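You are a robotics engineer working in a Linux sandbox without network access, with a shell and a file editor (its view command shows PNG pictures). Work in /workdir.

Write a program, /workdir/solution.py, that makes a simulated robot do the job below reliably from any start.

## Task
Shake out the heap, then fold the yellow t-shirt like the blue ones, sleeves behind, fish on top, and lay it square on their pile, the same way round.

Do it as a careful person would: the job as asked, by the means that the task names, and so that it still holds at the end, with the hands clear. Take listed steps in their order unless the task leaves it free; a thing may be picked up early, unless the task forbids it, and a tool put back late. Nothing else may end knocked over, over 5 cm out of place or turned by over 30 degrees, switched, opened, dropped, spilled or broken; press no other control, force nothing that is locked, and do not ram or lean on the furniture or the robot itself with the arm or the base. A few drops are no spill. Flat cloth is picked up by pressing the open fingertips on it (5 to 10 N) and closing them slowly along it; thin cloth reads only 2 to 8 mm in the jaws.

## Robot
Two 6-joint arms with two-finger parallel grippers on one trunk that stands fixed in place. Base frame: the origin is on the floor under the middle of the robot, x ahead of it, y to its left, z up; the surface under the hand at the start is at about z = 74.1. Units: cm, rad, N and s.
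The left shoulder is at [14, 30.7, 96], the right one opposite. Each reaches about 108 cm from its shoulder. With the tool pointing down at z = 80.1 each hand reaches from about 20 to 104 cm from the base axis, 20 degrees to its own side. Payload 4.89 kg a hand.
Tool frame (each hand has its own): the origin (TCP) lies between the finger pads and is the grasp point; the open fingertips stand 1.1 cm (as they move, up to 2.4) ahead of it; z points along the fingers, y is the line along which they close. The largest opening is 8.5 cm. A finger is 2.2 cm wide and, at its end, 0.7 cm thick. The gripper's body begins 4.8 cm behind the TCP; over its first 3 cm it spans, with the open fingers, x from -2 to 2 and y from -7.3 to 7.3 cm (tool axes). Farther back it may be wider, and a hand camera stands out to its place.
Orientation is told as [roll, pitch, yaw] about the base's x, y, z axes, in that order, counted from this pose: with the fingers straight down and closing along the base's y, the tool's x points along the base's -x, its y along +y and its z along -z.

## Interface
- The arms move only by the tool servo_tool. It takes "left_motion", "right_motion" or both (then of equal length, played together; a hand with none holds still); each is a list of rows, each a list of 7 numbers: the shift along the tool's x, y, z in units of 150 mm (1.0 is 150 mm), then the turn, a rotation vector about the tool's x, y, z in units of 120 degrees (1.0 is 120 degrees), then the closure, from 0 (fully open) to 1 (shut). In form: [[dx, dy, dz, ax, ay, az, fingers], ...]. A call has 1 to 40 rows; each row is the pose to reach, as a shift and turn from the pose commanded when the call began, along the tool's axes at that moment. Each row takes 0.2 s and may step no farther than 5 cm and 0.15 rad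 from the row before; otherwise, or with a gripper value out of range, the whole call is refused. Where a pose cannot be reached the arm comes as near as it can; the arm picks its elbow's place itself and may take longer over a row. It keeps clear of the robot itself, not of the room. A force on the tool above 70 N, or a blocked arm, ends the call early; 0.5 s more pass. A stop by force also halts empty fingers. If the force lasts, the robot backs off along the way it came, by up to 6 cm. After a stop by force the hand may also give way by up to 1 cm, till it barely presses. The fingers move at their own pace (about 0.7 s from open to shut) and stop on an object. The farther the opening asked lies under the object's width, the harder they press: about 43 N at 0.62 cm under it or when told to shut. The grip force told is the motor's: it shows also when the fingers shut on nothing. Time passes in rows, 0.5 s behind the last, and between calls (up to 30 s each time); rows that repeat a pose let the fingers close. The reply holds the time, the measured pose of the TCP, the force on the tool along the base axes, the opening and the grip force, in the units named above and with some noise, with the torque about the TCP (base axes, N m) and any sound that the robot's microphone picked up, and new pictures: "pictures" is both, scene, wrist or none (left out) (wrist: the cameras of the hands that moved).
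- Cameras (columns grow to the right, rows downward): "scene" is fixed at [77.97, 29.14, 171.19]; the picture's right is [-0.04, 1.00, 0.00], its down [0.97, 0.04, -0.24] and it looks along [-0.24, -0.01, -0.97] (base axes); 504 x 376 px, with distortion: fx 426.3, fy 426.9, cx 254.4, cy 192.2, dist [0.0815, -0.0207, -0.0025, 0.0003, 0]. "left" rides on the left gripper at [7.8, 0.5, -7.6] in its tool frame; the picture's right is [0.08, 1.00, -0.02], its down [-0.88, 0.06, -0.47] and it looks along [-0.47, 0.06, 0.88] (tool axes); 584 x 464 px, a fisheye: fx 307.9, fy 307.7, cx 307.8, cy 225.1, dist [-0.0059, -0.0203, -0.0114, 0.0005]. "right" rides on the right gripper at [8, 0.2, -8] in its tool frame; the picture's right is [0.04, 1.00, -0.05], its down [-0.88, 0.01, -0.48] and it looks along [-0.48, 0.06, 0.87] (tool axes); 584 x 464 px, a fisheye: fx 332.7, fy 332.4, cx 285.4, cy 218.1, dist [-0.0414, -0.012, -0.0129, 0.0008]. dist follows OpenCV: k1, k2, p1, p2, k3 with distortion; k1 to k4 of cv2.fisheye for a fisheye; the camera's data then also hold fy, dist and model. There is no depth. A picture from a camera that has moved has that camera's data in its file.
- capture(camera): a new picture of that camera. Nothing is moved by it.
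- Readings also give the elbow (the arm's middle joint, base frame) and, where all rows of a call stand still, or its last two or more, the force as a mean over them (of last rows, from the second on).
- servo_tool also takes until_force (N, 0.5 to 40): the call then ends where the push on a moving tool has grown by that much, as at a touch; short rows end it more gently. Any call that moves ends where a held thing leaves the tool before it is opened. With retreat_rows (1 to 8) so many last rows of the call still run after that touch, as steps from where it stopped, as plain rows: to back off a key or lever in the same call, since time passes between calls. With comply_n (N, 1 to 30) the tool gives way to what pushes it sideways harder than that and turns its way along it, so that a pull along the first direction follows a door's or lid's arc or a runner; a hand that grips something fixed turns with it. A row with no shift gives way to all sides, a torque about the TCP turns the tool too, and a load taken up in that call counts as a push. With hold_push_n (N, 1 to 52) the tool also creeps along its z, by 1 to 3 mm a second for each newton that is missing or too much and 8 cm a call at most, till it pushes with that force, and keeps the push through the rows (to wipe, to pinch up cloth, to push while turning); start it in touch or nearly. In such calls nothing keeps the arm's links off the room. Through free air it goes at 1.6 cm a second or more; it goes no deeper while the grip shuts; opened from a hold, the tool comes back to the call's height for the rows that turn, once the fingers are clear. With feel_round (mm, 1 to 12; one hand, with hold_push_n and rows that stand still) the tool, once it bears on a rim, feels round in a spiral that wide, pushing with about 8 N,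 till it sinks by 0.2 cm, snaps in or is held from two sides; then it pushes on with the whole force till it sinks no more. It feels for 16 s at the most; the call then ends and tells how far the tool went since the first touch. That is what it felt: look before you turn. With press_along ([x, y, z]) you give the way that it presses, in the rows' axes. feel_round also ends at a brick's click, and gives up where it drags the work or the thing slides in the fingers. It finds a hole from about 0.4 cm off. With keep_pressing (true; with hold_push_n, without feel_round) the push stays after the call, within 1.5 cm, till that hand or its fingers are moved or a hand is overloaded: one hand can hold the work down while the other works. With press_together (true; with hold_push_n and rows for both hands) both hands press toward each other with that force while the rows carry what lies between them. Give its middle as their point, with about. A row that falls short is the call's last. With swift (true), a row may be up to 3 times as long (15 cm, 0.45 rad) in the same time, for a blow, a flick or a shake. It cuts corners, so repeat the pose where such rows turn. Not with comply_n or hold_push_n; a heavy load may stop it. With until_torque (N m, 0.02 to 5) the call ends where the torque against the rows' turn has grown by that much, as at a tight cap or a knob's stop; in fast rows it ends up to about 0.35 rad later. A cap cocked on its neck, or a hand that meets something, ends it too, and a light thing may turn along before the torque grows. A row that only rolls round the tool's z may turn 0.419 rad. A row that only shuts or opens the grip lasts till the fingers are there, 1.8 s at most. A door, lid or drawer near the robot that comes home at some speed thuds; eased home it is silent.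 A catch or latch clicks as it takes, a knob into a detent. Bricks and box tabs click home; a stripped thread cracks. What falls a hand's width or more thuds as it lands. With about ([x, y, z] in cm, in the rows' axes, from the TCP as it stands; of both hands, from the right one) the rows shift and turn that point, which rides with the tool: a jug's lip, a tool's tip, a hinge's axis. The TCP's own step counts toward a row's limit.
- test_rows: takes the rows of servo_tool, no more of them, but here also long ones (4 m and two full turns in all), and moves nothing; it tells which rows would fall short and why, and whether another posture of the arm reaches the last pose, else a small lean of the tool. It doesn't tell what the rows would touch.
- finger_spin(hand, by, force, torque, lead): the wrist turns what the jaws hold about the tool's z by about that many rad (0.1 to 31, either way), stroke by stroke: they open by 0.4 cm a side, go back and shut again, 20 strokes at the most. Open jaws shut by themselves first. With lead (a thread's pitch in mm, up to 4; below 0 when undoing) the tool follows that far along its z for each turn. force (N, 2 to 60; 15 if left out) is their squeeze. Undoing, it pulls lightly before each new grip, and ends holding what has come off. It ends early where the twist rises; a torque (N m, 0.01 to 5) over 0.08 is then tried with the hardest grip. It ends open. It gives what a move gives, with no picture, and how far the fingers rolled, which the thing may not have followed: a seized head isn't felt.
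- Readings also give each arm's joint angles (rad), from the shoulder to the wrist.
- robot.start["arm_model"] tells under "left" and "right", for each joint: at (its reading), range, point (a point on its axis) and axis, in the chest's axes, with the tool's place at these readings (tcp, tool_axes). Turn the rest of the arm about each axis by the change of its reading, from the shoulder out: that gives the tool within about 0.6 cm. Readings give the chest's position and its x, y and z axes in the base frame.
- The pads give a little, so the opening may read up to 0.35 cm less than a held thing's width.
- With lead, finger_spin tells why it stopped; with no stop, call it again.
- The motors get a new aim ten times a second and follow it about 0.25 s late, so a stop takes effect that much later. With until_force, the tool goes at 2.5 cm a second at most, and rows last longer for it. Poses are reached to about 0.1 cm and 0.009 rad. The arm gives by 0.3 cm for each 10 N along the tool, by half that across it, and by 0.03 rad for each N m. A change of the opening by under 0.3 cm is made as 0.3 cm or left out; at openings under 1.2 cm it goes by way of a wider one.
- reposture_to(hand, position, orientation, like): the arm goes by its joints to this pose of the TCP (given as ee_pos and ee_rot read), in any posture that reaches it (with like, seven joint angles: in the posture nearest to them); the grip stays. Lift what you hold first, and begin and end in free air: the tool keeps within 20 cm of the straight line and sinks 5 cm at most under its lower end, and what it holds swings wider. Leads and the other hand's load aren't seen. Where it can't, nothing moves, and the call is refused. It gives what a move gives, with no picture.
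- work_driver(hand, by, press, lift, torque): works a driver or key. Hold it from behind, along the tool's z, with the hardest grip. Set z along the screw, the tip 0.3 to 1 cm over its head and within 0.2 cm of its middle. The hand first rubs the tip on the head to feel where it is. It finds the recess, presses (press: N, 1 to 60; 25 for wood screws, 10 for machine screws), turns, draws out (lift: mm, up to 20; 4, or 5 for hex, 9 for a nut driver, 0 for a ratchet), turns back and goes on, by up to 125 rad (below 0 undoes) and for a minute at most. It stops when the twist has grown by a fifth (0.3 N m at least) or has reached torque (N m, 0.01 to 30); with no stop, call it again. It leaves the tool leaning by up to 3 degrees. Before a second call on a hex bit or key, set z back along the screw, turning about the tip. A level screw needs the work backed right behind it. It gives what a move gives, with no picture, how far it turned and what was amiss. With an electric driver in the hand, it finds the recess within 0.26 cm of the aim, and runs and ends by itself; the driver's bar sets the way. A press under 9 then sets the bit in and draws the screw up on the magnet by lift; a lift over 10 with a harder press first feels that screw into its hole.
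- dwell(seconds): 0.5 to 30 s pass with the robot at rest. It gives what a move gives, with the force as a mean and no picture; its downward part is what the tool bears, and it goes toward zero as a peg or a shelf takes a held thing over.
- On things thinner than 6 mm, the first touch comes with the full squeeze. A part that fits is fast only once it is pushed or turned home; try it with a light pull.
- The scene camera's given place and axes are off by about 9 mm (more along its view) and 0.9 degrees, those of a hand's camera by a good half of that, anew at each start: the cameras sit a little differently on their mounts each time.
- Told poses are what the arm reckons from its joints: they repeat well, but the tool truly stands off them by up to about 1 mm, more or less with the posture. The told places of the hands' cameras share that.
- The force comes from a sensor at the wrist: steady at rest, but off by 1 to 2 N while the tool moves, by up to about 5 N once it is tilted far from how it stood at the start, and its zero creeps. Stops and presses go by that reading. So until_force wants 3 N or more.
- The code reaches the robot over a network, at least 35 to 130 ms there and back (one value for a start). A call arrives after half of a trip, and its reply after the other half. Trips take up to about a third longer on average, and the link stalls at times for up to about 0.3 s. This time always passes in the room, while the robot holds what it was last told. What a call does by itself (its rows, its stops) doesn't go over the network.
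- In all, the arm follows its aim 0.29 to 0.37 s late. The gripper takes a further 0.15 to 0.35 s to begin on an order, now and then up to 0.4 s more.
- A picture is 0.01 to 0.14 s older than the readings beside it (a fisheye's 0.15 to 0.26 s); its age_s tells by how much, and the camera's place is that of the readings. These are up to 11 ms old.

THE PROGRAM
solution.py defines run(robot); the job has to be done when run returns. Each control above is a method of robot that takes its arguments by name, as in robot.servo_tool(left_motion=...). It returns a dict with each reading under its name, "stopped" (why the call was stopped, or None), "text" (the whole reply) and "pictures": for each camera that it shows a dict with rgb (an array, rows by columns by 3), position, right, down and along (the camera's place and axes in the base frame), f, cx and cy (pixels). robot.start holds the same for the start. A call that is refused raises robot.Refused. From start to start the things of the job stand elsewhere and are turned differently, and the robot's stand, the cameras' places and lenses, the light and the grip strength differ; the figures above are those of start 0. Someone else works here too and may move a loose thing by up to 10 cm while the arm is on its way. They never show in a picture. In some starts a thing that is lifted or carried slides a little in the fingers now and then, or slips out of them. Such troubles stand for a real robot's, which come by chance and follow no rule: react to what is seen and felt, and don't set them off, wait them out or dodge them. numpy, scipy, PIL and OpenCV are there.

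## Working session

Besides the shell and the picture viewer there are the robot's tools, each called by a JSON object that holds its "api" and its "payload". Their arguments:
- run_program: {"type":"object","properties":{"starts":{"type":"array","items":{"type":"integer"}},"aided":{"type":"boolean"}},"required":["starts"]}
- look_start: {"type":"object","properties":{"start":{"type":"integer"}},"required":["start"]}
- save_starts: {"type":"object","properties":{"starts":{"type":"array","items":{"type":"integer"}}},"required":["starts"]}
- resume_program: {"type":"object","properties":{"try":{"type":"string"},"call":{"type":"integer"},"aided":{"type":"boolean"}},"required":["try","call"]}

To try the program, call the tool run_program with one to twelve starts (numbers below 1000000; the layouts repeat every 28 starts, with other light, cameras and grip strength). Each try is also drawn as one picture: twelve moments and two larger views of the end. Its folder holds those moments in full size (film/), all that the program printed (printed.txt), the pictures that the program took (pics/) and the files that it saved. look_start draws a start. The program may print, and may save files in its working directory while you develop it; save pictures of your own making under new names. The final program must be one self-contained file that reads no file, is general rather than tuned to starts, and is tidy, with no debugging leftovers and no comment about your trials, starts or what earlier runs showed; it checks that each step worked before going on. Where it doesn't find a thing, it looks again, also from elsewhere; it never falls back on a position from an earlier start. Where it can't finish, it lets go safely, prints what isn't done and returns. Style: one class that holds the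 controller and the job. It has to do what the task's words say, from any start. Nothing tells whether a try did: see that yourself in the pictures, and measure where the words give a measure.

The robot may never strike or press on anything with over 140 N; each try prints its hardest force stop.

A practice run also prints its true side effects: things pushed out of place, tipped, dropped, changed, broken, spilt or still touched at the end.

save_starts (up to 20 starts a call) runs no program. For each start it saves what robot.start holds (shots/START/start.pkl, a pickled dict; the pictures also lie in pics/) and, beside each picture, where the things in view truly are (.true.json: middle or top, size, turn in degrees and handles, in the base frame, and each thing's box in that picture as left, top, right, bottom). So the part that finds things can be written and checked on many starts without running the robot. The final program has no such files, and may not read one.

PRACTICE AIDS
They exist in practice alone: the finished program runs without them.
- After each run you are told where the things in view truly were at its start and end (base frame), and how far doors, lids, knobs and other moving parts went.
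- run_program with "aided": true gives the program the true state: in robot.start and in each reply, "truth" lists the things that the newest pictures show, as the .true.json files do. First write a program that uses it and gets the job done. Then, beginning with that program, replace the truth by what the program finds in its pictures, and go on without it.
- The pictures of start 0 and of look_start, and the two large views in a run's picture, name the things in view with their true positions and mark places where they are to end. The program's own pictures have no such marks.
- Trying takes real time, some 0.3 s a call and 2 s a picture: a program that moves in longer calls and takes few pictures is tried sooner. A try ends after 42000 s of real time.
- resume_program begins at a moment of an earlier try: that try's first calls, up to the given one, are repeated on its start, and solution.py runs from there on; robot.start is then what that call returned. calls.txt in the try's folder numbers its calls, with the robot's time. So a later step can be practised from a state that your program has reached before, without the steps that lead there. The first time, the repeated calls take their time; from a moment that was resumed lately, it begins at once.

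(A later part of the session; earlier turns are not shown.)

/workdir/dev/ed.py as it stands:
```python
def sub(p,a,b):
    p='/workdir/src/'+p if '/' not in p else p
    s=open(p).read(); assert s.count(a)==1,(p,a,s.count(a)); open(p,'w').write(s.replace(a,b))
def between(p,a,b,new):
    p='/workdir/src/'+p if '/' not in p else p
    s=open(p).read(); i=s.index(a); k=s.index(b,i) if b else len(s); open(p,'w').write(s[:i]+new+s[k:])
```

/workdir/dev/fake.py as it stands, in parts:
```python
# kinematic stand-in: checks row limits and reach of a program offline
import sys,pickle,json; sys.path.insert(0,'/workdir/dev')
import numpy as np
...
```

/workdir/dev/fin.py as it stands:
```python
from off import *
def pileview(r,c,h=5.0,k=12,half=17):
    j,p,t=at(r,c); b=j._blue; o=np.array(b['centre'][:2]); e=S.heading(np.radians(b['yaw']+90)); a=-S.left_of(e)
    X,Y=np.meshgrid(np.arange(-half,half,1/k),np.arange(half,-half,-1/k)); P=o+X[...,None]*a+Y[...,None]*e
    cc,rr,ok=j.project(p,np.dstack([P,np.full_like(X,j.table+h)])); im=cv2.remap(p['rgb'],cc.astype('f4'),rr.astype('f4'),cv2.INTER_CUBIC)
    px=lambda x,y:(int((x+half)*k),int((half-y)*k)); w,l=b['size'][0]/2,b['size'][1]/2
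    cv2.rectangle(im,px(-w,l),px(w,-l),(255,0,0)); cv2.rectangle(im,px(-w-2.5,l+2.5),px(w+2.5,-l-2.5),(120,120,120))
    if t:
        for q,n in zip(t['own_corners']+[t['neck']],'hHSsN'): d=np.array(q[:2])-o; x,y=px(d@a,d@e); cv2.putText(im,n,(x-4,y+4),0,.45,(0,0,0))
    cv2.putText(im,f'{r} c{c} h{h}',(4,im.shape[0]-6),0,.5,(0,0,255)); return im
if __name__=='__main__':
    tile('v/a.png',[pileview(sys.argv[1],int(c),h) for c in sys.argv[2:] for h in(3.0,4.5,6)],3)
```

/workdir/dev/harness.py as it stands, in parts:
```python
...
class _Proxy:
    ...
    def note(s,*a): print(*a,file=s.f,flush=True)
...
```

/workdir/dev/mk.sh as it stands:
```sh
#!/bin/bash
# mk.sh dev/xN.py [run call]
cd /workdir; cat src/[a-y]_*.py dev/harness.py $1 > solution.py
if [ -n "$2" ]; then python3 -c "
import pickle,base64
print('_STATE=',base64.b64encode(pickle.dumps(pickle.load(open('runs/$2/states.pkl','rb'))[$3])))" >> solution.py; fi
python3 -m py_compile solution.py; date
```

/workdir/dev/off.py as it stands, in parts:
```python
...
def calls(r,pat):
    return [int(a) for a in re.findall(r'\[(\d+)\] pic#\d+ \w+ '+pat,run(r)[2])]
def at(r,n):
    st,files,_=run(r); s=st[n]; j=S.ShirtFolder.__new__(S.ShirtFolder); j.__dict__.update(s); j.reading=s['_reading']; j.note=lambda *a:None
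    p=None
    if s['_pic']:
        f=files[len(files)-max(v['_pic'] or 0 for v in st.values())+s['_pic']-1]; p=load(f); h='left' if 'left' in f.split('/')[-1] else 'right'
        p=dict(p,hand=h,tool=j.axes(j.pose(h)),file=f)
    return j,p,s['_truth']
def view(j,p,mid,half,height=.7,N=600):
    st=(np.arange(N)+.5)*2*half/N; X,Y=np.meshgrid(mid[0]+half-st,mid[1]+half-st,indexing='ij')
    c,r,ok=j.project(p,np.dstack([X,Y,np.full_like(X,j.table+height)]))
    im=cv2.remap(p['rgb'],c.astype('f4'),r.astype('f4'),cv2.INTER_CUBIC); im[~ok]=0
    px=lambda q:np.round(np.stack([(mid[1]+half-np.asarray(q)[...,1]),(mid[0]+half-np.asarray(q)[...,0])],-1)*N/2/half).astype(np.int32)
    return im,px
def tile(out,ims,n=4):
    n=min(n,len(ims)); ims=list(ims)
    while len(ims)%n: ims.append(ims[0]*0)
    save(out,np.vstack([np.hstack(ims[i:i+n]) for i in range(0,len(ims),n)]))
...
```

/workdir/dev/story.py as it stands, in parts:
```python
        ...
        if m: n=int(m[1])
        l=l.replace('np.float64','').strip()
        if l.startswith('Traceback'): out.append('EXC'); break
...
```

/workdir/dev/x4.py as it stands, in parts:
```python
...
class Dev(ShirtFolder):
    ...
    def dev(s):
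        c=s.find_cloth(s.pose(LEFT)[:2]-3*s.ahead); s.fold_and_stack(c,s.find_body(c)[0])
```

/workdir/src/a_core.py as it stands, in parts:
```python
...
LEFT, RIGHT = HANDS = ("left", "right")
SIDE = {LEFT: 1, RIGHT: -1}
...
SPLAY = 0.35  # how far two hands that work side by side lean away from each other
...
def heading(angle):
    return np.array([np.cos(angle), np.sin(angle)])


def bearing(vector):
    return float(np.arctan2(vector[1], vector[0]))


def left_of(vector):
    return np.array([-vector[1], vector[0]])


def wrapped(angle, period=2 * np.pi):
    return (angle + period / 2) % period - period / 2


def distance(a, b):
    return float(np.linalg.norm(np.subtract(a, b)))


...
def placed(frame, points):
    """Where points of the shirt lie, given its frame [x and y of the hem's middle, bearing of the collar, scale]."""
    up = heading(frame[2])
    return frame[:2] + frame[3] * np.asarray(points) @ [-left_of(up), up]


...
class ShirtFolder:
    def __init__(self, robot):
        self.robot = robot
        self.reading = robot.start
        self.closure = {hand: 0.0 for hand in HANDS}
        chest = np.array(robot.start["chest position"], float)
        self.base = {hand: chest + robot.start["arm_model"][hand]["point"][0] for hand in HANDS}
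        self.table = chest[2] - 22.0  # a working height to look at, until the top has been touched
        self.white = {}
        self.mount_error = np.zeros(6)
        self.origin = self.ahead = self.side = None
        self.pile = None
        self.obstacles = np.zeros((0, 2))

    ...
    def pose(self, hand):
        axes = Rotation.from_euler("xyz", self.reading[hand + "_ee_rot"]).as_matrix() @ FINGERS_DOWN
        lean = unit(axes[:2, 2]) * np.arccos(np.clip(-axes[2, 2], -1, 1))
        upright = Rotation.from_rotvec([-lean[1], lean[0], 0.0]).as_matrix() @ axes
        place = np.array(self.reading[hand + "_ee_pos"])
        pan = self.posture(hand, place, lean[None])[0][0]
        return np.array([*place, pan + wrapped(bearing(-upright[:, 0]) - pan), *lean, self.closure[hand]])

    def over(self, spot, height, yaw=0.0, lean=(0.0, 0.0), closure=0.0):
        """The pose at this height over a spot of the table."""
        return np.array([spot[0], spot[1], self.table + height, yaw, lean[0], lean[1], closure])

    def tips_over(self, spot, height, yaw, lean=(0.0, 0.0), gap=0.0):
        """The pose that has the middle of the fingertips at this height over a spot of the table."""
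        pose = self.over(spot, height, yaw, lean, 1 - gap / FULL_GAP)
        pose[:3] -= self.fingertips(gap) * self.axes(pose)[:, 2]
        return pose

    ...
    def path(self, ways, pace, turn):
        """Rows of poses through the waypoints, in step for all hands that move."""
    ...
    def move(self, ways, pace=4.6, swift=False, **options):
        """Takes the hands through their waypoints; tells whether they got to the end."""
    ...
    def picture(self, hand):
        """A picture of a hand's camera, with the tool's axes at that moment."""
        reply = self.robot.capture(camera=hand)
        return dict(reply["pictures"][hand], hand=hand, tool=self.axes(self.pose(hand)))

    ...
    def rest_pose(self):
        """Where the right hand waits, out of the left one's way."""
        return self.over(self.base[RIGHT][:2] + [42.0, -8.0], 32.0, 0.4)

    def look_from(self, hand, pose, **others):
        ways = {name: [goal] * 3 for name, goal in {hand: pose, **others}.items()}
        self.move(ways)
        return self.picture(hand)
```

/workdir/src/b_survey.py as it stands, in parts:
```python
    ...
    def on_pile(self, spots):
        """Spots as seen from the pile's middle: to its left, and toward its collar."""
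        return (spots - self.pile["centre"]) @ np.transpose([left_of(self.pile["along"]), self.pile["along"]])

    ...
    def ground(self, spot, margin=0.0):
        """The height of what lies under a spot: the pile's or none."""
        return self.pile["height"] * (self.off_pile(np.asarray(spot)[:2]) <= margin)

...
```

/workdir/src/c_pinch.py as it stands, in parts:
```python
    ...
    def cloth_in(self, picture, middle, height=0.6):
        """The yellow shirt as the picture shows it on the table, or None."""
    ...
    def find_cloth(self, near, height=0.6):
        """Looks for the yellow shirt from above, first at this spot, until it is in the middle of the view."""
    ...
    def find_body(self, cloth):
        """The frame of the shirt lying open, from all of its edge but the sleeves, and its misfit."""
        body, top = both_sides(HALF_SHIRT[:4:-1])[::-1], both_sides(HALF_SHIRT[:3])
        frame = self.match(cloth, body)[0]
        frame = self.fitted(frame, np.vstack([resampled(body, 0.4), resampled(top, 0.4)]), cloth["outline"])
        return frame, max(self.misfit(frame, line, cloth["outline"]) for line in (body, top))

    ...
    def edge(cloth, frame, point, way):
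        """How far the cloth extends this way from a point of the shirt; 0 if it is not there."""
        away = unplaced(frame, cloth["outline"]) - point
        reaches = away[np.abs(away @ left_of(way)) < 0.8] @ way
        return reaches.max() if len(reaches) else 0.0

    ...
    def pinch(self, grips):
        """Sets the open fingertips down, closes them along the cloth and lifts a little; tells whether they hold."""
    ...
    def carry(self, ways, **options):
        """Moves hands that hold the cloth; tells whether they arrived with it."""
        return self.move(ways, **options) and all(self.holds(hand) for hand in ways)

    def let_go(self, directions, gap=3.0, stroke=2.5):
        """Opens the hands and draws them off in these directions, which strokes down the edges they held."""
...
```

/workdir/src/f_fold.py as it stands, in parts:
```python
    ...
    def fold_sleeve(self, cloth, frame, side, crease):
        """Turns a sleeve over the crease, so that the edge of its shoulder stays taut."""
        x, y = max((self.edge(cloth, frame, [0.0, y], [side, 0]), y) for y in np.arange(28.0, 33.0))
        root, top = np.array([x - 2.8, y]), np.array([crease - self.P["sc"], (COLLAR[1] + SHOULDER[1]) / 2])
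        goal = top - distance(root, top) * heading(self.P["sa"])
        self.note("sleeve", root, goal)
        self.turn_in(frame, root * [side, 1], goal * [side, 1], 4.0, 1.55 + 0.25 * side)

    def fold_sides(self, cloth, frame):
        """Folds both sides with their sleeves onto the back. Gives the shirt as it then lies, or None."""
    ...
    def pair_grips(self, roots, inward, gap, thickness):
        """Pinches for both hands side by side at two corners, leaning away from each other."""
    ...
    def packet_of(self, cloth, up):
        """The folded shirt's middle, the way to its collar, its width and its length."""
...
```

```bash
cd /workdir; grep -v "^grips" runs/011_start18/log.txt | grep -v "find_cloth<" | cut -c1-330 | sed 's/np.float64//g'; grep -A1 vm /tmp/t10.txt | grep -v "^--" | paste - - | cut -c1-4,78-400; grep -c None /tmp/t10.txt
cat > dev/w.py <<'E'
# w.py run : all pictures of a fold experiment
from fin import *
r=sys.argv[1]; ims=[]; N=440
for c in calls(r,'(?:find_cloth|inspect)'):
    j,p,t=at(r,c)
    if c in calls(r,'inspect'): im=np.clip(cv2.resize(p['rgb'][0:340,138:478],(N,N),interpolation=cv2.INTER_CUBIC)*(215/j.white['left']),0,255).astype('u1')
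    else:
        if c+2 in calls(r,'find_cloth'): continue
        cl=j.cloth_in(p,np.array(p['position'][:2])); m=cl['centre']
        if j.ground(m): im=cv2.resize(pileview(r,c,6.0,14,16),(N,N))
        else:
            im,px=view(j,p,m,27 if cl['area']>550 else 17,.7 if cl['area']>550 else 1.5,N); im=np.clip(im*(215/j.white[p['hand']]),0,255).astype('u1')
            if t:
                for q,l in zip(t['own_corners']+[t['neck']],'hHSsN'): x,y=px(np.array(q[:2])); cv2.putText(im,l,(int(x)-4,int(y)+4),0,.4,(0,0,0))
    cv2.putText(im,str(c),(4,14),0,.5,(0,0,255)); ims.append(im)
tile('v/a.png',ims,4)
E
python3 dev/w.py 011_start18
```

```text
[3] pinch<turn_in rows=10 t=140.3 real=4 | l [79.3, 17.2, 84.3] Fz 0.9 gap 3.19 
[4] pinch<turn_in rows=13 t=143.8 real=22 | l [80.1, 18.9, 77.7] Fz 0.2 gap 0.23 
[5] turn_in<fold_flank rows=6 t=145.8 real=37 | l [86.4, 30.2, 77.2] Fz 0.4 gap 0.23 
[6] let_go<turn_in rows=9 t=148.4 real=48 | l [88.4, 34.2, 89.6] Fz -0.1 gap 2.51 
EDGES [[8.1, 8.2, 8.5, 8.6, 14.9, 21.0, 18.6, 14.3], [15.7, 15.8, 15.8, 15.8, 15.8, 21.6, 24.5, 19.1]]
sleeve [18.07276664 28.        ] [-4.0235299  32.18829891]
[9] pinch<turn_in rows=11 t=154.1 real=52 | l [58.7, 22.7, 84.2] Fz 0.3 gap 3.95 
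[10] pinch<turn_in rows=13 t=157.6 real=73 | l [59.5, 24.4, 77.6] Fz 0.0 gap 0.23 
[11] turn_in<fold_sleeve rows=9 t=160.1 real=93 | l [66.6, 47.4, 77.2] Fz 0.6 gap 0.23 
[12] let_go<turn_in rows=9 t=162.7 real=102 | l [68.6, 51.5, 89.7] Fz 0.2 gap 2.51 
EDGES [[8.0, 8.2, 8.5, 8.6, 8.7, 8.6, 8.3, 8.5], [15.7, 15.8, 15.8, 15.8, 15.8, 21.6, 24.5, 19.1]]
[15] pinch<turn_in rows=10 t=168.7 real=106 | l [93.6, 45.6, 84.3] Fz 1.1 gap 3.19 
[16] pinch<turn_in rows=13 t=172.1 real=124 | l [92.9, 44.0, 77.7] Fz -0.2 gap 0.19 
[17] turn_in<fold_flank rows=6 t=174.1 real=140 | l [87.3, 32.0, 77.0] Fz 0.9 gap 0.19 
[18] let_go<turn_in rows=9 t=176.7 real=158 | l [85.3, 27.9, 89.6] Fz 0.2 gap 2.47 
EDGES [[8.5, 8.7, 8.8, 8.7, 8.7, 8.4, 8.2, 8.2], [8.7, 8.6, 8.5, 9.9, 18.3, 20.5, 17.3, 12.3]]
sleeve [17.17678181 28.        ] [-3.60521852 32.46236333]
[21] pinch<turn_in rows=10 t=182.5 real=163 | l [77.0, 58.4, 84.2] Fz 0.8 gap 4.03 
[22] pinch<turn_in rows=13 t=185.9 real=184 | l [75.9, 56.4, 77.7] Fz 0.5 gap 0.19 
[23] turn_in<fold_sleeve rows=9 t=188.5 real=205 | l [61.7, 38.6, 77.6] Fz 1.2 gap 0.19 
[24] let_go<turn_in rows=9 t=191.3 real=220 | l [59.7, 34.7, 90.2] Fz 0.1 gap 2.51 
EDGES [[8.5, 8.7, 8.8, 8.8, 9.0, 9.3, 10.3, 10.5], [8.7, 8.8, 8.7, 8.7, 8.5, 8.2, 8.0, 7.6]]
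PACKET {'centre': array([73.99313782, 37.23794185]), 'along': array([-0.89524886,  0.44556647]), 'width': (17.91092660715917), 'length': (43.280817277679404)}
[27] pinch<fold_hem rows=25 t=200.9 real=227 | l [96.1, 35.7, 84.5] Fz 0.2 gap 4.1 | r [88.6, 20.5, 84.4] Fz 0.9 gap 4.1 
[28] pinch<fold_hem rows=13 t=204.4 real=251 | l [94.2, 35.6, 78.0] Fz 0.1 gap 0.3 | r [87.1, 22.0, 77.9] Fz 0.6 gap 0.34 
[29] fold_hem<fold_hem rows=11 t=207.4 real=290 | l [62.9, 51.2, 78.6] Fz 0.9 gap 0.3 | r [56.2, 37.8, 78.6] Fz 1.1 gap 0.34 
[30] let_go<fold_hem rows=9 t=210.1 real=316 | l [58.8, 53.2, 90.7] Fz 0.1 gap 2.51 | r [52.2, 39.7, 90.7] Fz 0.0 gap 2.47 
[31] fold_hem<fold_and_stack rows=20 t=214.8 real=321 | r [48.3, -50.0, 105.7] Fz 0.0 gap 8.51 
[32] inspect<fold_hem rows=13 t=218.2 real=323 | l [51.1, 43.0, 92.7] Fz -0.1 gap 8.51 
[33] pic#6 left inspect<fold_hem ([[57.1, 47.5, 75.4], [56.6, 43.3, 74.7], [63.5, 46.3, 74.9], [61.8, 37.6, 75.5]], [54.1, 47.0, 74.1], 0.28)
[34] inspect<fold_hem rows=14 t=221.9 real=326 | l [65.3, 55.6, 92.8] Fz 0.0 gap 8.51 
[35] pic#7 left inspect<fold_hem ([[57.1, 47.5, 75.4], [56.6, 43.3, 74.7], [63.5, 46.3, 74.9], [61.8, 37.6, 75.5]], [54.1, 47.0, 74.1], 0.28)
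[36] locate_pile<fold_and_stack rows=16 t=226.1 real=330 | l [74.3, -1.5, 108.8] Fz 0.6 gap 8.51 | r [48.0, -50.0, 105.8] Fz 0.6 gap 8.51 
[37] pic#8 left locate_pile<fold_and_stack ([[57.1, 47.5, 75.4], [56.6, 43.3, 74.7], [63.5, 46.3, 74.9], [61.8, 37.6, 75.5]], [54.1, 47.0, 74.1], 0.28)
pile {'centre': array([75.5116272 , -1.24371529]), 'along': array([0.87789546, 0.47885234]), 'height': 4.2, 'length': (22.39431933221219), 'width': (18.78696581677341), 'fish': array([74.08377751, -3.01628215])}
PACKET {'centre': array([63.6598554 , 42.25014898]), 'along': array([-0.9517808 ,  0.30677892]), 'width': (18.428804097246307), 'length': (23.08290052365087)}
[42] pinch<lay_on_pile rows=22 t=236.7 real=338 | l [57.9, 51.5, 83.7] Fz 0.7 gap 8.25 | r [53.9, 38.1, 83.4] Fz 0.6 gap 8.25 
[43] pinch<lay_on_pile rows=13 t=240.8 real=402 | l [61.7, 50.6, 78.0] Fz 0.4 gap 0.76 | r [57.2, 36.5, 77.9] Fz 0.0 gap 0.76 
[44] lay_on_pile<lay_on_pile rows=27 t=247.0 real=524 | l [76.3, 7.9, 82.2] Fz 1.0 gap 0.76 | r [83.3, -5.6, 82.3] Fz 0.5 gap 0.72 
[45] let_go<lay_on_pile rows=9 t=249.8 real=558 | l [82.0, 10.9, 94.2] Fz -0.3 gap 3.57 | r [89.0, -2.5, 94.3] Fz -0.6 gap 3.53 
[46] lay_on_pile<fold_and_stack rows=14 t=253.5 real=563 | r [48.2, -50.1, 105.6] Fz 0.2 gap 8.51 
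[47] inspect<lay_on_pile rows=10 t=256.3 real=565 | l [61.6, -0.0, 96.7] Fz -0.2 gap 8.47 
[48] pic#11 left inspect<lay_on_pile ([[81.8, 5.6, 79.3], [83.7, 2.5, 79.2], [75.1, 3.0, 79.7], [78.2, -5.3, 79.2]], [82.4, 4.6, 79.6], 0.25)
[49] inspect<lay_on_pile rows=14 t=260.0 real=567 | l [75.7, 12.7, 96.7] Fz 0.2 gap 8.47 
[50] pic#12 left inspect<lay_on_pile ([[81.8, 5.6, 79.3], [83.7, 2.5, 79.2], [75.1, 3.0, 79.7], [78.2, -5.3, 79.2]], [82.4, 4.6, 79.6], 0.25)
ERR 3.2833916948026376
STACKED {'centre': array([75.89067643, -1.3995795 ]), 'along': array([0.76526272, 0.64371808]), 'width': (17.996839429897115), 'length': (20.324349123806464)} 0 {'name': 'yellow t-shirt', 'centre': [75.4, -1.7, 79.4], 'corners': [[63.2, 0.8, 79.9], [73.2, -14.4, 79.6], [88.1, -1.9, 78.4], [79.0, 11.1, 79.2]],
ERR 3.2833916948026376
0 vm.52 0.1s	     [[-8.0], True, True] []
1 vm6..55 0.1s	     [[-8.0], True, True] []
2 vm3..47 0.1s	     [[-8.0], True, True] []
3 vm..53 0.1s	     [[-8.0], True, True] []
4 vm.53 0.1s	     [[-8.0], True, True] []
5 vm.52 0.1s	     [[-8.0], True, True] [('pinch<lay_by_shoulders', {'shoulder': 5.5}), ('pinch<lay_by_shoulders', {'shoulder': 5.4}), ('let_go<lay_by_shoulders', {'shoulder': 5.2}), ('let_go<fold_hem', {'shoulder': 2.7}), ('<module>', {'shoulder': 4.1}), ('pinch<lay_on_pile', {'shoulder': 5.9})]
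6 vm4..53 0.1s	     [[-8.0], True, True] []
7 vm3..51 0.1s	     [[-8.0], True, True] []
8 vm..53 0.1s	     [[-8.0], True, True] []
9 vm..51 0.1s	     [[-8.0], True, True] [('lay_on_pile<<module>', {'near': 1.9})]
10 v 3..51 0.1s	     [[-8.0], True, True] []
11 v4..54 0.1s	     [[-8.0], True, True] []
12 v4..53 0.1s	     [[-8.0], True, True] []
13 v 2..51 0.1s	     [[-8.0], True, True] []
14 v4..53 0.1s	     [[-8.0], True, True] [('let_go<fold_hem', {'shoulder': 4.5})]
15 v6..54 0.1s	     [[-8.0], True, True] []
16 v 4..52 0.1s	     [[-8.0], True, True] [('<module>', {'left jump': 0.45})]
17 v6..55 0.1s	     [[-8.0], True, True] []
18 v3..51 0.1s	     [[-8.0], True, True] [('<module>', {'left jump': 0.46}), ('lay_on_pile<<module>', {'near': 0.3})]
19 v 4..52 0.1s	     [[-8.0], True, True] []
20 v4..53 0.1s	     [[-8.0], True, True] [('let_go<fold_hem', {'shoulder': 5.1})]
21 v 2..51 0.1s	     [[-8.0], True, True] []
22 v 3..50 0.1s	     [[-8.0], True, True] []
23 v..54 0.1s	     [[-8.0], True, True] [('lay_on_pile<<module>', {'near': 1.8})]
24 v4..53 0.1s	     [[-8.0], True, True] [('let_go<fold_hem', {'shoulder': 5.4})]
25 v6..55 0.1s	     [[-8.0], True, True] []
26 v..51 0.1s	     [[-8.0], True, True] []
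27 v4..53 0.1s	     [[-8.0], True, True] [('pinch<lay_by_shoulders', {'shoulder': 2.7}), ('pinch<lay_by_shoulders', {'shoulder': 2.1}), ('lay_by_shoulders<<module>', {'shoulder': 5.2}), ('lay_by_shoulders<<module>', {'shoulder': 5.2}), ('let_go<lay_by_shoulders', {'shoulder': 2.0}), ('<module>', {'shoulder': 4.8}), ('fold_hem
0
```

View /workdir/v/a.png

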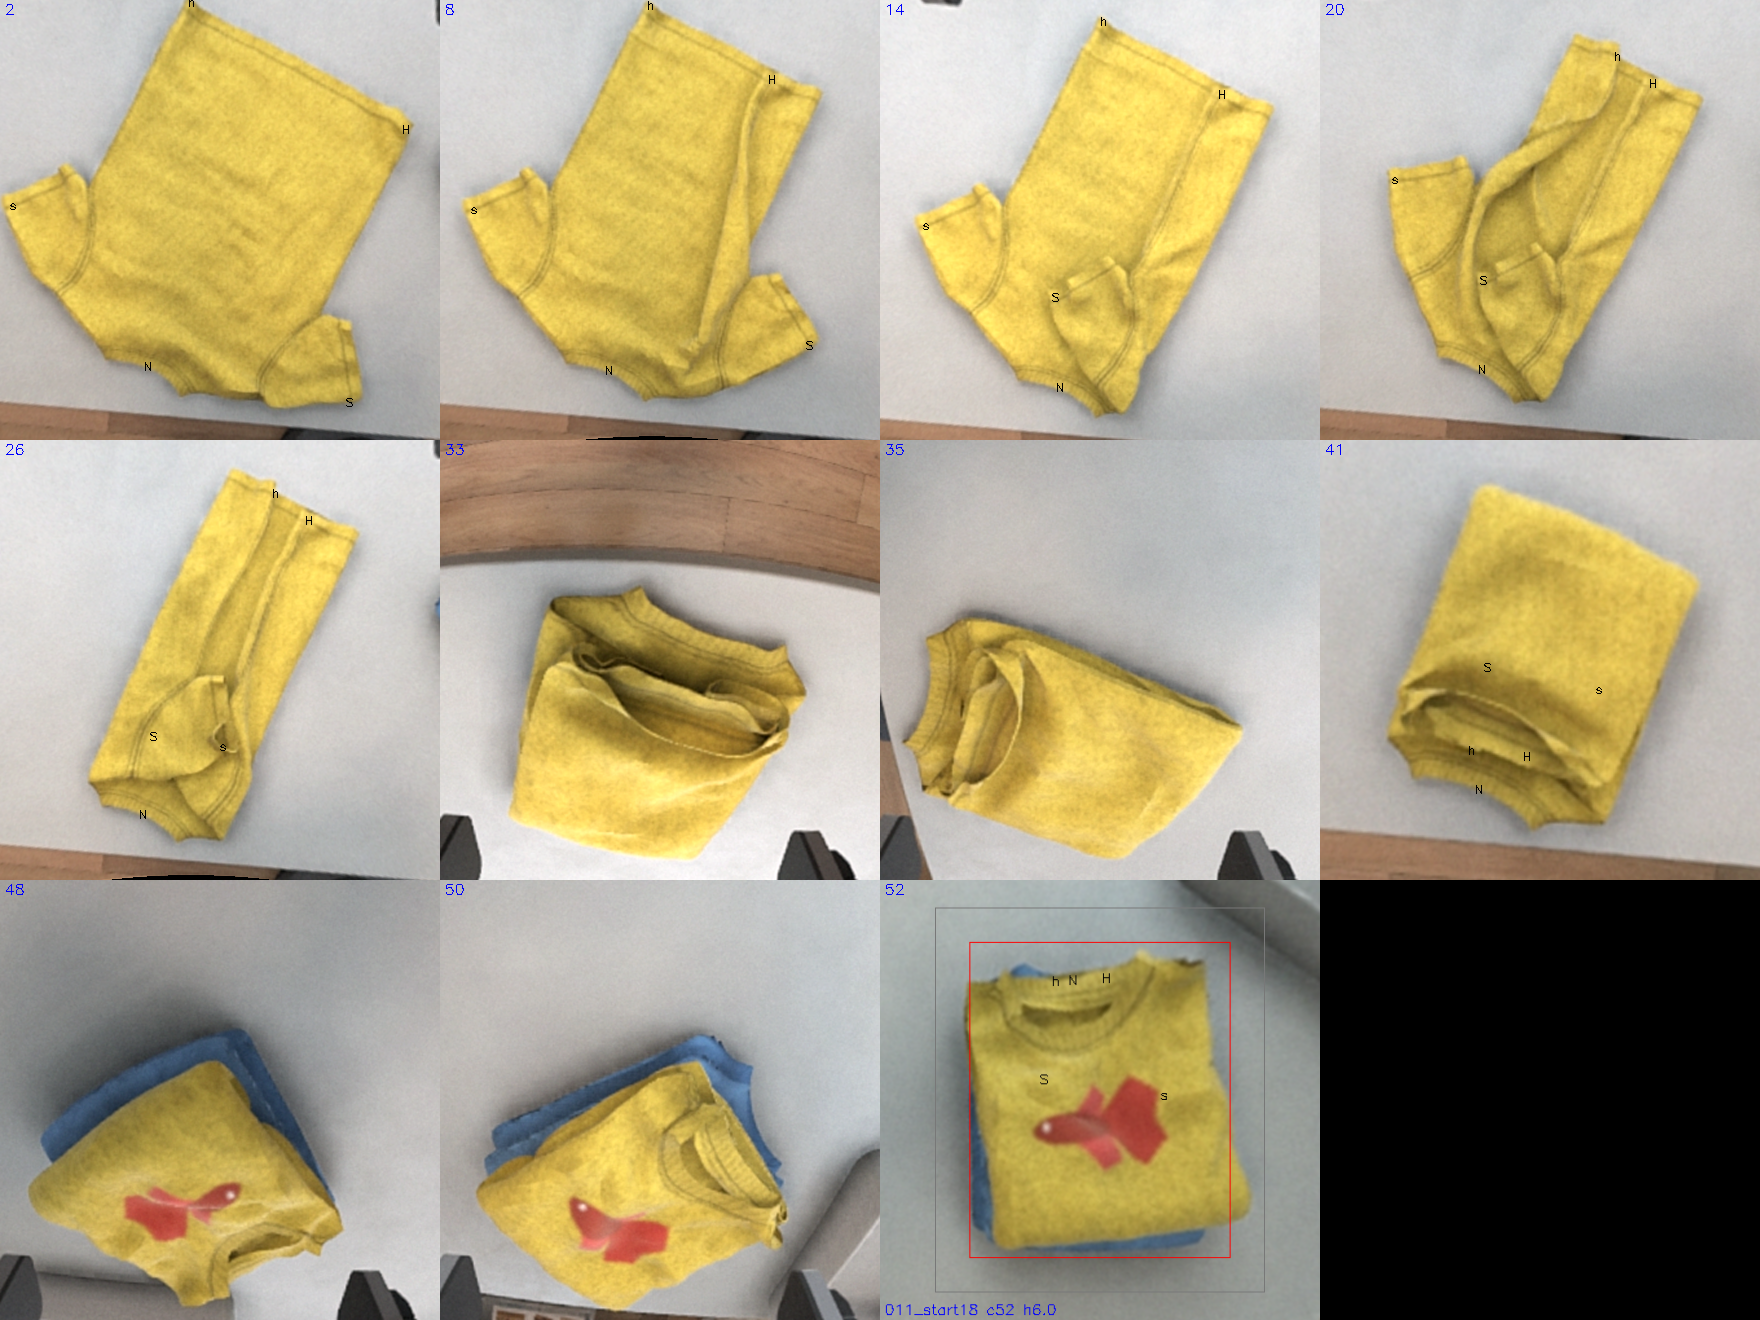

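```bash
cd /workdir && python3 - <<'E'
import sys; sys.path.insert(0,'/workdir/dev')
from ed import *
sub('f_fold.py','goal = top - distance(root, top) * heading','goal = top - min(distance(root, top), 14.6) * heading')
sub('f_fold.py','np.arange(28.0, 33.0)','np.arange(27.0, 33.0)')
E
cat > dev/x5.py <<'E'
ShirtFolder.P=dict(fy=7.0,fy2=7.0,fc=1.3,sc=0.2,sa=0.58,hem=5.8,back=0.12,hold=7.3)
class Dev(ShirtFolder):
    def inspect(s,c,z=0):
        for yaw in (0.0,-1.5,1.5):
            y=bearing(s.ahead)+yaw; s.look_from(LEFT,s.over(c-14*heading(y),z+19,y,0.25*heading(y)))
    def drape(s,cloth,strip):
        up,length,hold=strip['along'],strip['length'],4.8
        across=left_of(up)*np.sign(left_of(up)@s.side)
        fr=np.array([*strip['centre']+(length/2-hold)*up,bearing(up),1.0])
        xs={h:SIDE[h]*(s.edge(cloth,fr,[0,0],[SIDE[h],0])-2.4) for h in HANDS}; half=max((xs[LEFT]-xs[RIGHT])/2,6.5); mid=(xs[LEFT]+xs[RIGHT])/2
        roots={h:placed(fr,[mid+SIDE[h]*half,0]) for h in HANDS}
        grips=s.pair_grips(roots,-up,hold+.8,.6)
        if not s.pinch(grips): return
        hang=length-hold; along=s.pile['along']; turn=wrapped(bearing(left_of(along))-bearing(across)); ways={}
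        for h,g in grips.items():
            ways[h]=[s.tips_over(roots[h]-b*hang*up,z,g['yaw'],g['lean']) for b,z in ((.08,8),(.4,.7*hang),(.7,hang+7))]
            ways[h]+=[s.tips_over(s.pile['centre']+y*along+SIDE[h]*(half+.3)*left_of(along),s.pile['height']+z,g['yaw']+turn,-1.25*SPLAY*SIDE[h]*left_of(along))
                for y,z in ((7.5,hang+4),(7.5,hang+3),(7.5,hang+2),(6.5,hang),(-3,hang-6),(-13,hang-15),(-13,hang-17),(-8,hang-21),(0,10),(7.0,2.2))]
        s.carry(ways); s.let_go(dict.fromkeys(HANDS,along),gap=3.0,stroke=4.5)
    def dev(s):
        c=s.find_cloth(s.pose(LEFT)[:2]-3*s.ahead); fr=s.find_body(c)[0]; c=s.fold_sides(c,fr)
        s.drape(c,s.packet_of(c,heading(fr[2]))); s.move({RIGHT:s.rest_pose()}); s.inspect(s.pile['centre'],4)
        c=s.find_cloth(s.pile['centre'],5.2); s.note('STACKED',s.packet_of(c,s.pile['along']),s.robot.truth)
E
dev/mk.sh dev/x5.py 010_start18 63
```

```text
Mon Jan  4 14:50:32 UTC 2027
```

{"api": "resume_program", "payload": {"try": "010_start18", "call": 63, "aided": true}}

```text
start 18: the program ran to its end; ended at 235 s after 39 calls; force stops 0; side effects: none; picture: runs/012_start18/film.png
truly, at the start (base frame, cm): yellow t-shirt middle [75.4, 28.0, 77.2], its own corners (two of the hem, then the upper outer ends) [[82.3, 27.3, 74.0], [76.7, 28.0, 74.0], [73.6, 37.6, 73.9], [80.5, 19.3, 74.4]], the middle of its top edge [66.5, 29.5, 74.0], 21% lying open; folded blue t-shirt middle [75.7, -1.3, 77.0], turned -62.0 degrees; folded blue t-shirt middle [76.3, -0.8, 74.8], turned -65.0 degrees
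truly, at the end (base frame, cm): yellow t-shirt middle [76.3, -1.3, 79.5], its own corners (two of the hem, then the upper outer ends) [[84.4, 3.2, 78.3], [85.0, 1.4, 78.9], [84.0, -6.5, 78.6], [73.9, 5.4, 79.6]], the middle of its top edge [84.2, 2.2, 80.8], 24% lying open; folded blue t-shirt middle [75.7, -1.3, 77.0], turned -62.0 degrees; folded blue t-shirt middle [76.3, -0.8, 74.8], turned -65.0 degrees
```

```bash
cd /workdir; cat > dev/lg.sh <<'E'
#!/bin/bash
grep -E "EDGES|PACKET|STACKED|ERR|TEXT|STOP|Error|File|^sleeve|pinch<(fold_hem|lay_on|drape|straighten).*rows=1[34] |\] (fold_hem|lay_on_pile|drape|straighten)<" /workdir/runs/$1/log.txt | sed 's/np.float64//g; s/array//g' | sed -E 's/([0-9]\.[0-9]{2})[0-9]+/\1/g' | cut -c1-480; python3 /workdir/dev/w.py $1
E
chmod +x dev/lg.sh; dev/lg.sh 012_start18
```

```text
EDGES [[7.4, 8.0, 8.5, 8.9, 15.6, 21.9, 19.5, 15.1], [15.8, 15.9, 15.8, 15.7, 15.8, 21.9, 24.3, 19.0]]
sleeve [19.08 28.        ] [-3.16 32.74]
EDGES [[7.4, 8.0, 8.4, 8.7, 9.0, 9.4, 9.2, 9.5], [15.7, 15.9, 15.8, 15.7, 15.8, 21.7, 24.4, 18.9]]
EDGES [[7.7, 8.2, 8.6, 8.7, 8.9, 9.3, 9.2, 9.5], [8.6, 8.6, 8.5, 9.0, 16.8, 20.3, 17.4, 12.5]]
sleeve [17.54 27.        ] [-3.16 32.74]
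EDGES [[7.6, 8.2, 8.6, 8.7, 9.0, 9.3, 9.3, 9.6], [8.7, 8.7, 8.7, 8.8, 9.0, 8.9, 8.9, 8.9]]
[28] pinch<drape rows=13 t=202.3 real=318 | l [62.3, 52.1, 77.9] Fz 0.2 gap 0.42 | r [55.7, 38.0, 77.9] Fz 0.5 gap 0.46 
[29] drape<dev rows=40 t=211.1 real=439 | l [77.9, 9.5, 82.4] Fz 1.1 gap 0.34 | r [85.7, -5.1, 82.4] Fz 1.0 gap 0.46 
STACKED {'centre': ([76.77, -1.03]), 'along': ([0.83, 0.54]), 'width': (17.27), 'length': (21.40)} {'name': 'yellow t-shirt', 'centre': [76.3, -1.3, 79.5], 'corners': [[63.7, 1.5, 78.8], [71.2, -12.9, 79.4], [89.0, -4.4, 80.6], [80.6, 10.9, 79.9]], 'top_z': 83.1, 'own_corners': [[84.4, 3.2, 78.3], [85.0, 1.4, 78.9], [84.0, -6.5, 78.6], [73.9, 5.4, 79.6]], 'lies_open': 0.24, 'neck': [84.2, 2.2, 80.8]}
```

View /workdir/v/a.png

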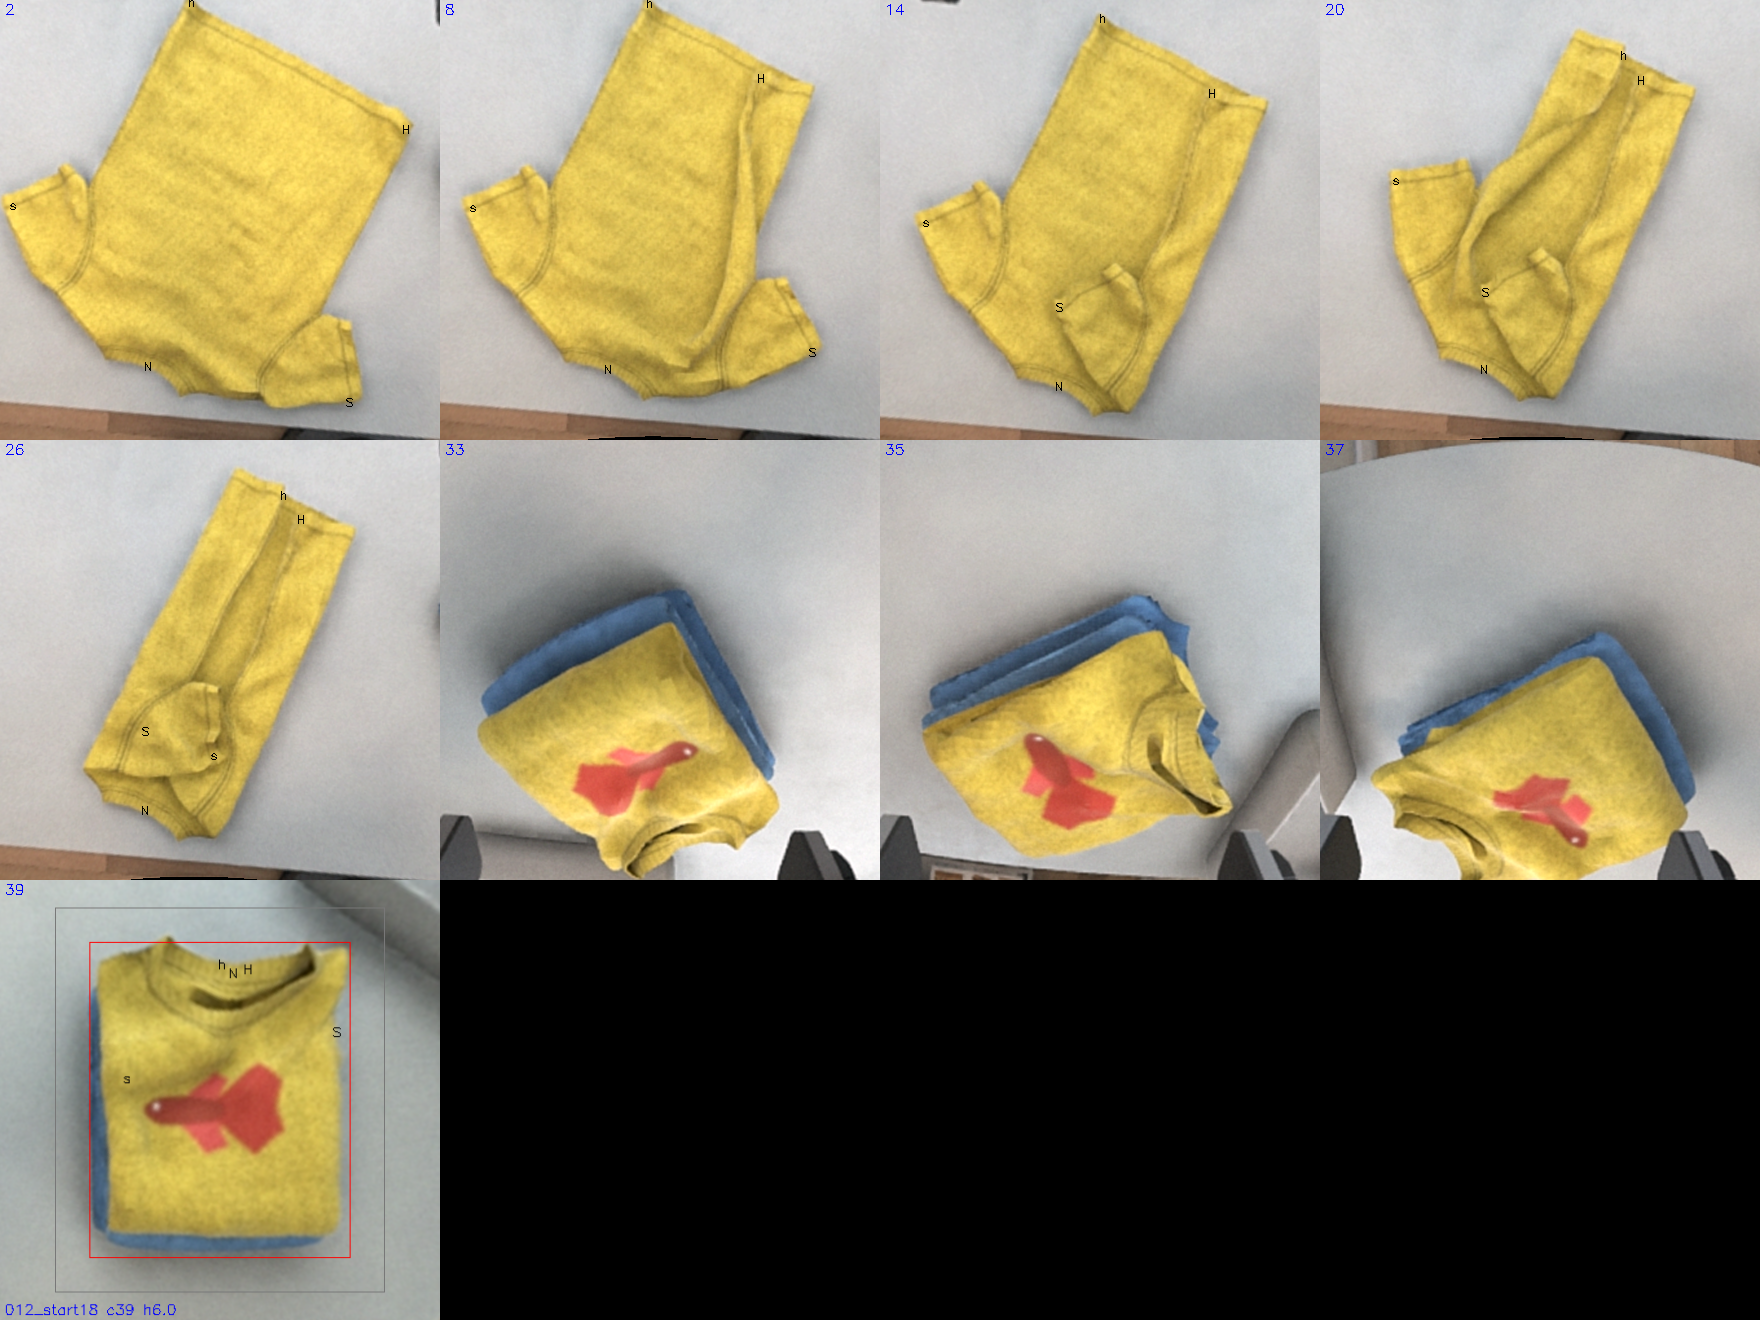

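```bash
cd /workdir && ls runs/012_start18/film; tail -42 runs/012_start18/calls.txt | cut -c1-100 | sed -n '26,34p'
```

```text
00_136s.png
01_144s.png
02_154s.png
03_154s.png
04_163s.png
05_172s.png
06_182s.png
07_193s.png
08_211s.png
09_211s.png
10_225s.png
11_235s.png
86 188.0 s servo_tool
87 190.6 s servo_tool
88 193.4 s servo_tool
89 193.5 s capture
90 198.8 s servo_tool
91 202.3 s servo_tool
92 211.1 s servo_tool
93 213.9 s servo_tool
94 218.6 s servo_tool
```

View /workdir/runs/012_start18/film.png

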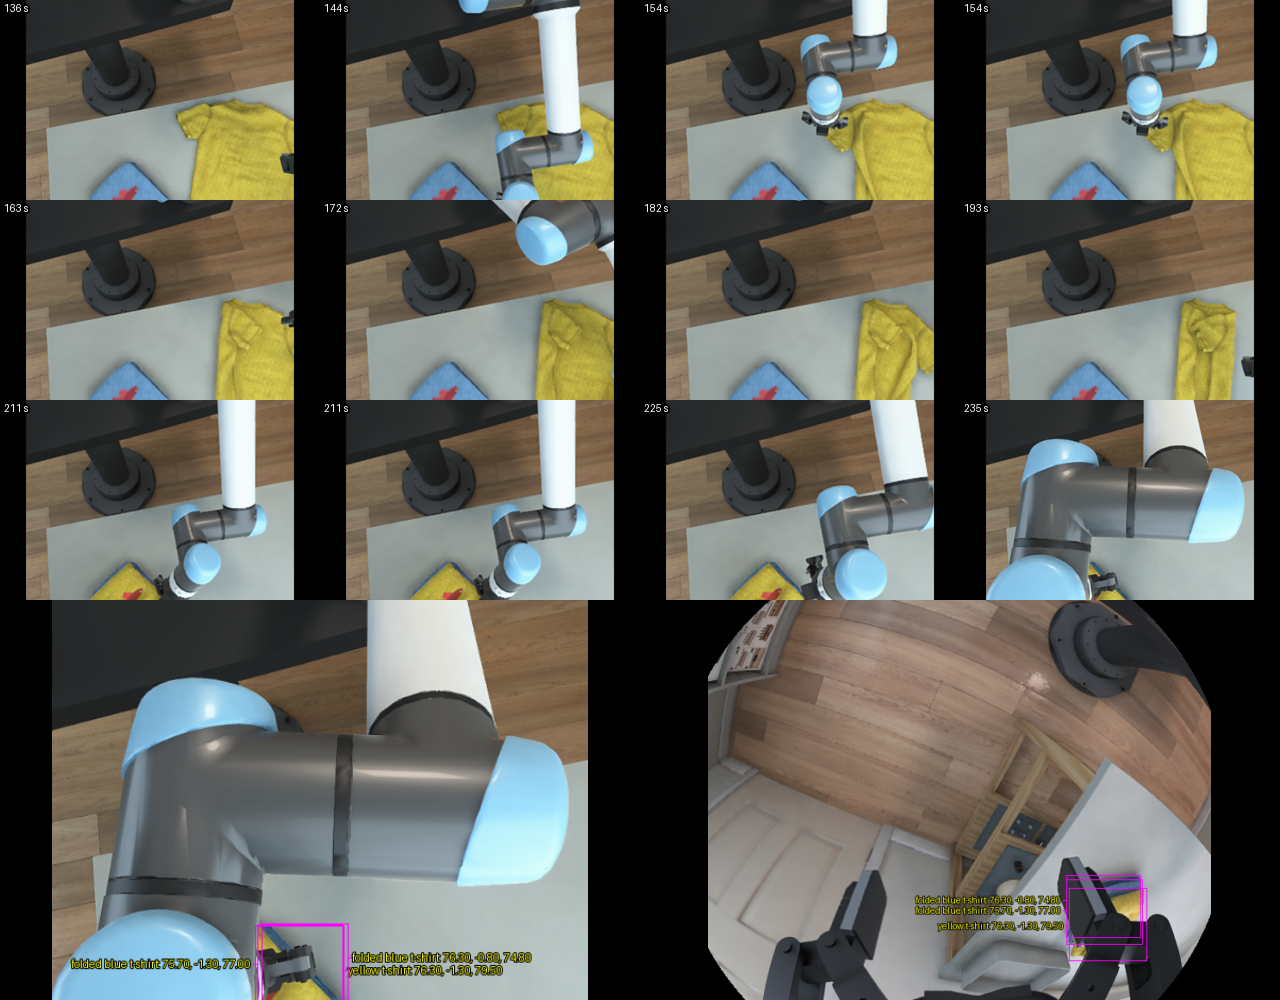

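```bash
cd /workdir && cat > dev/x5.py <<'E'
ShirtFolder.P=dict(fy=7.0,fy2=7.0,fc=1.3,sc=0.2,sa=0.58,hem=5.8,back=0.12,hold=7.3)
class Dev(ShirtFolder):
    def inspect(s,c,z=0):
        for yaw in (0.0,-1.5,1.5):
            y=bearing(s.ahead)+yaw; s.look_from(LEFT,s.over(c-14*heading(y),z+19,y,0.25*heading(y)))
    def drape(s,cloth,strip):
        up,length,hold=strip['along'],strip['length'],5.8
        across=left_of(up)*np.sign(left_of(up)@s.side)
        fr=np.array([*strip['centre']+(length/2-hold)*up,bearing(up),1.0])
        xs={h:SIDE[h]*(s.edge(cloth,fr,[0,0],[SIDE[h],0])-2.4) for h in HANDS}; half=max((xs[LEFT]-xs[RIGHT])/2,6.5); mid=(xs[LEFT]+xs[RIGHT])/2
        roots={h:placed(fr,[mid+SIDE[h]*half,0]) for h in HANDS}
        grips=s.pair_grips(roots,-up,hold+.8,.6)
        if not s.pinch(grips): return
        hang=length-hold; along=s.pile['along']; turn=wrapped(bearing(left_of(along))-bearing(across)); ways={}
        for h,g in grips.items():
            ways[h]=[s.tips_over(roots[h]-b*hang*up,z,g['yaw'],g['lean']) for b,z in ((.08,8),(.4,.7*hang),(.7,hang+7))]
            ways[h]+=[s.tips_over(s.pile['centre']+y*along+SIDE[h]*(half+.3)*left_of(along),s.pile['height']+z,g['yaw']+turn,-1.25*SPLAY*SIDE[h]*left_of(along))
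                for y,z in ((6.5,hang+4),(6.5,hang+3),(6.5,hang+2),(5.5,hang),(-4,hang-6),(-13.5,hang-14),(-13,hang-16),(-9,hang-20),(-2,9.5),(3.5,4.5),(6.0,2.2))]
        for a,b in ((0,2),(2,6),(6,10),(10,12),(12,14)):
            s.carry({h:ways[h][a:b] for h in HANDS}); s.picture(LEFT); t=s.robot.truth; s.picture(RIGHT); t=t or s.robot.truth
            if t: P=np.array(t['own_corners']+[t['neck']]); s.note('ERR',np.c_[s.on_pile(P[:,:2]),P[:,2]-s.table-4.2].round(1).tolist())
        s.let_go(dict.fromkeys(HANDS,along),gap=3.0,stroke=5.5)
    def dev(s):
        c=s.find_cloth(s.pose(LEFT)[:2]-3*s.ahead)
        s.drape(c,s.packet_of(c,heading(2.66))); s.move({RIGHT:s.rest_pose()}); s.inspect(s.pile['centre'],4)
        c=s.find_cloth(s.pile['centre'],5.2); s.note('STACKED',s.packet_of(c,s.pile['along']),s.robot.truth)
E
sed -i "s/(?:find_cloth|inspect)/(?:find_cloth|inspect|drape)/; s/    if c in calls(r,'inspect'): im=/    if c in calls(r,'drape'): im=cv2.resize(p['rgb'][:,70:534],(N,N))\n    elif c in calls(r,'inspect'): im=/" dev/w.py
dev/mk.sh dev/x5.py 012_start18 26
```

```text
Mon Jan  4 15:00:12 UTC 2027
```

{"api": "resume_program", "payload": {"try": "012_start18", "call": 89, "aided": true}}

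```text
start 18: the program ran to its end; ended at 242 s after 29 calls; force stops 0; side effects: none; picture: runs/013_start18/film.png
truly, at the start (base frame, cm): yellow t-shirt middle [75.4, 28.0, 77.2], its own corners (two of the hem, then the upper outer ends) [[82.3, 27.3, 74.0], [76.7, 28.0, 74.0], [73.6, 37.6, 73.9], [80.5, 19.3, 74.4]], the middle of its top edge [66.5, 29.5, 74.0], 21% lying open; folded blue t-shirt middle [75.7, -1.3, 77.0], turned -62.0 degrees; folded blue t-shirt middle [76.3, -0.8, 74.8], turned -65.0 degrees
truly, at the end (base frame, cm): yellow t-shirt middle [75.8, -1.3, 79.4], its own corners (two of the hem, then the upper outer ends) [[84.6, 1.3, 78.7], [85.2, -0.2, 79.2], [77.3, 3.1, 79.2], [70.3, 7.2, 76.3]], the middle of its top edge [83.9, 3.4, 79.1], 27% lying open; folded blue t-shirt middle [75.7, -1.3, 77.0], turned -62.0 degrees; folded blue t-shirt middle [76.3, -0.8, 74.8], turned -65.0 degrees
```

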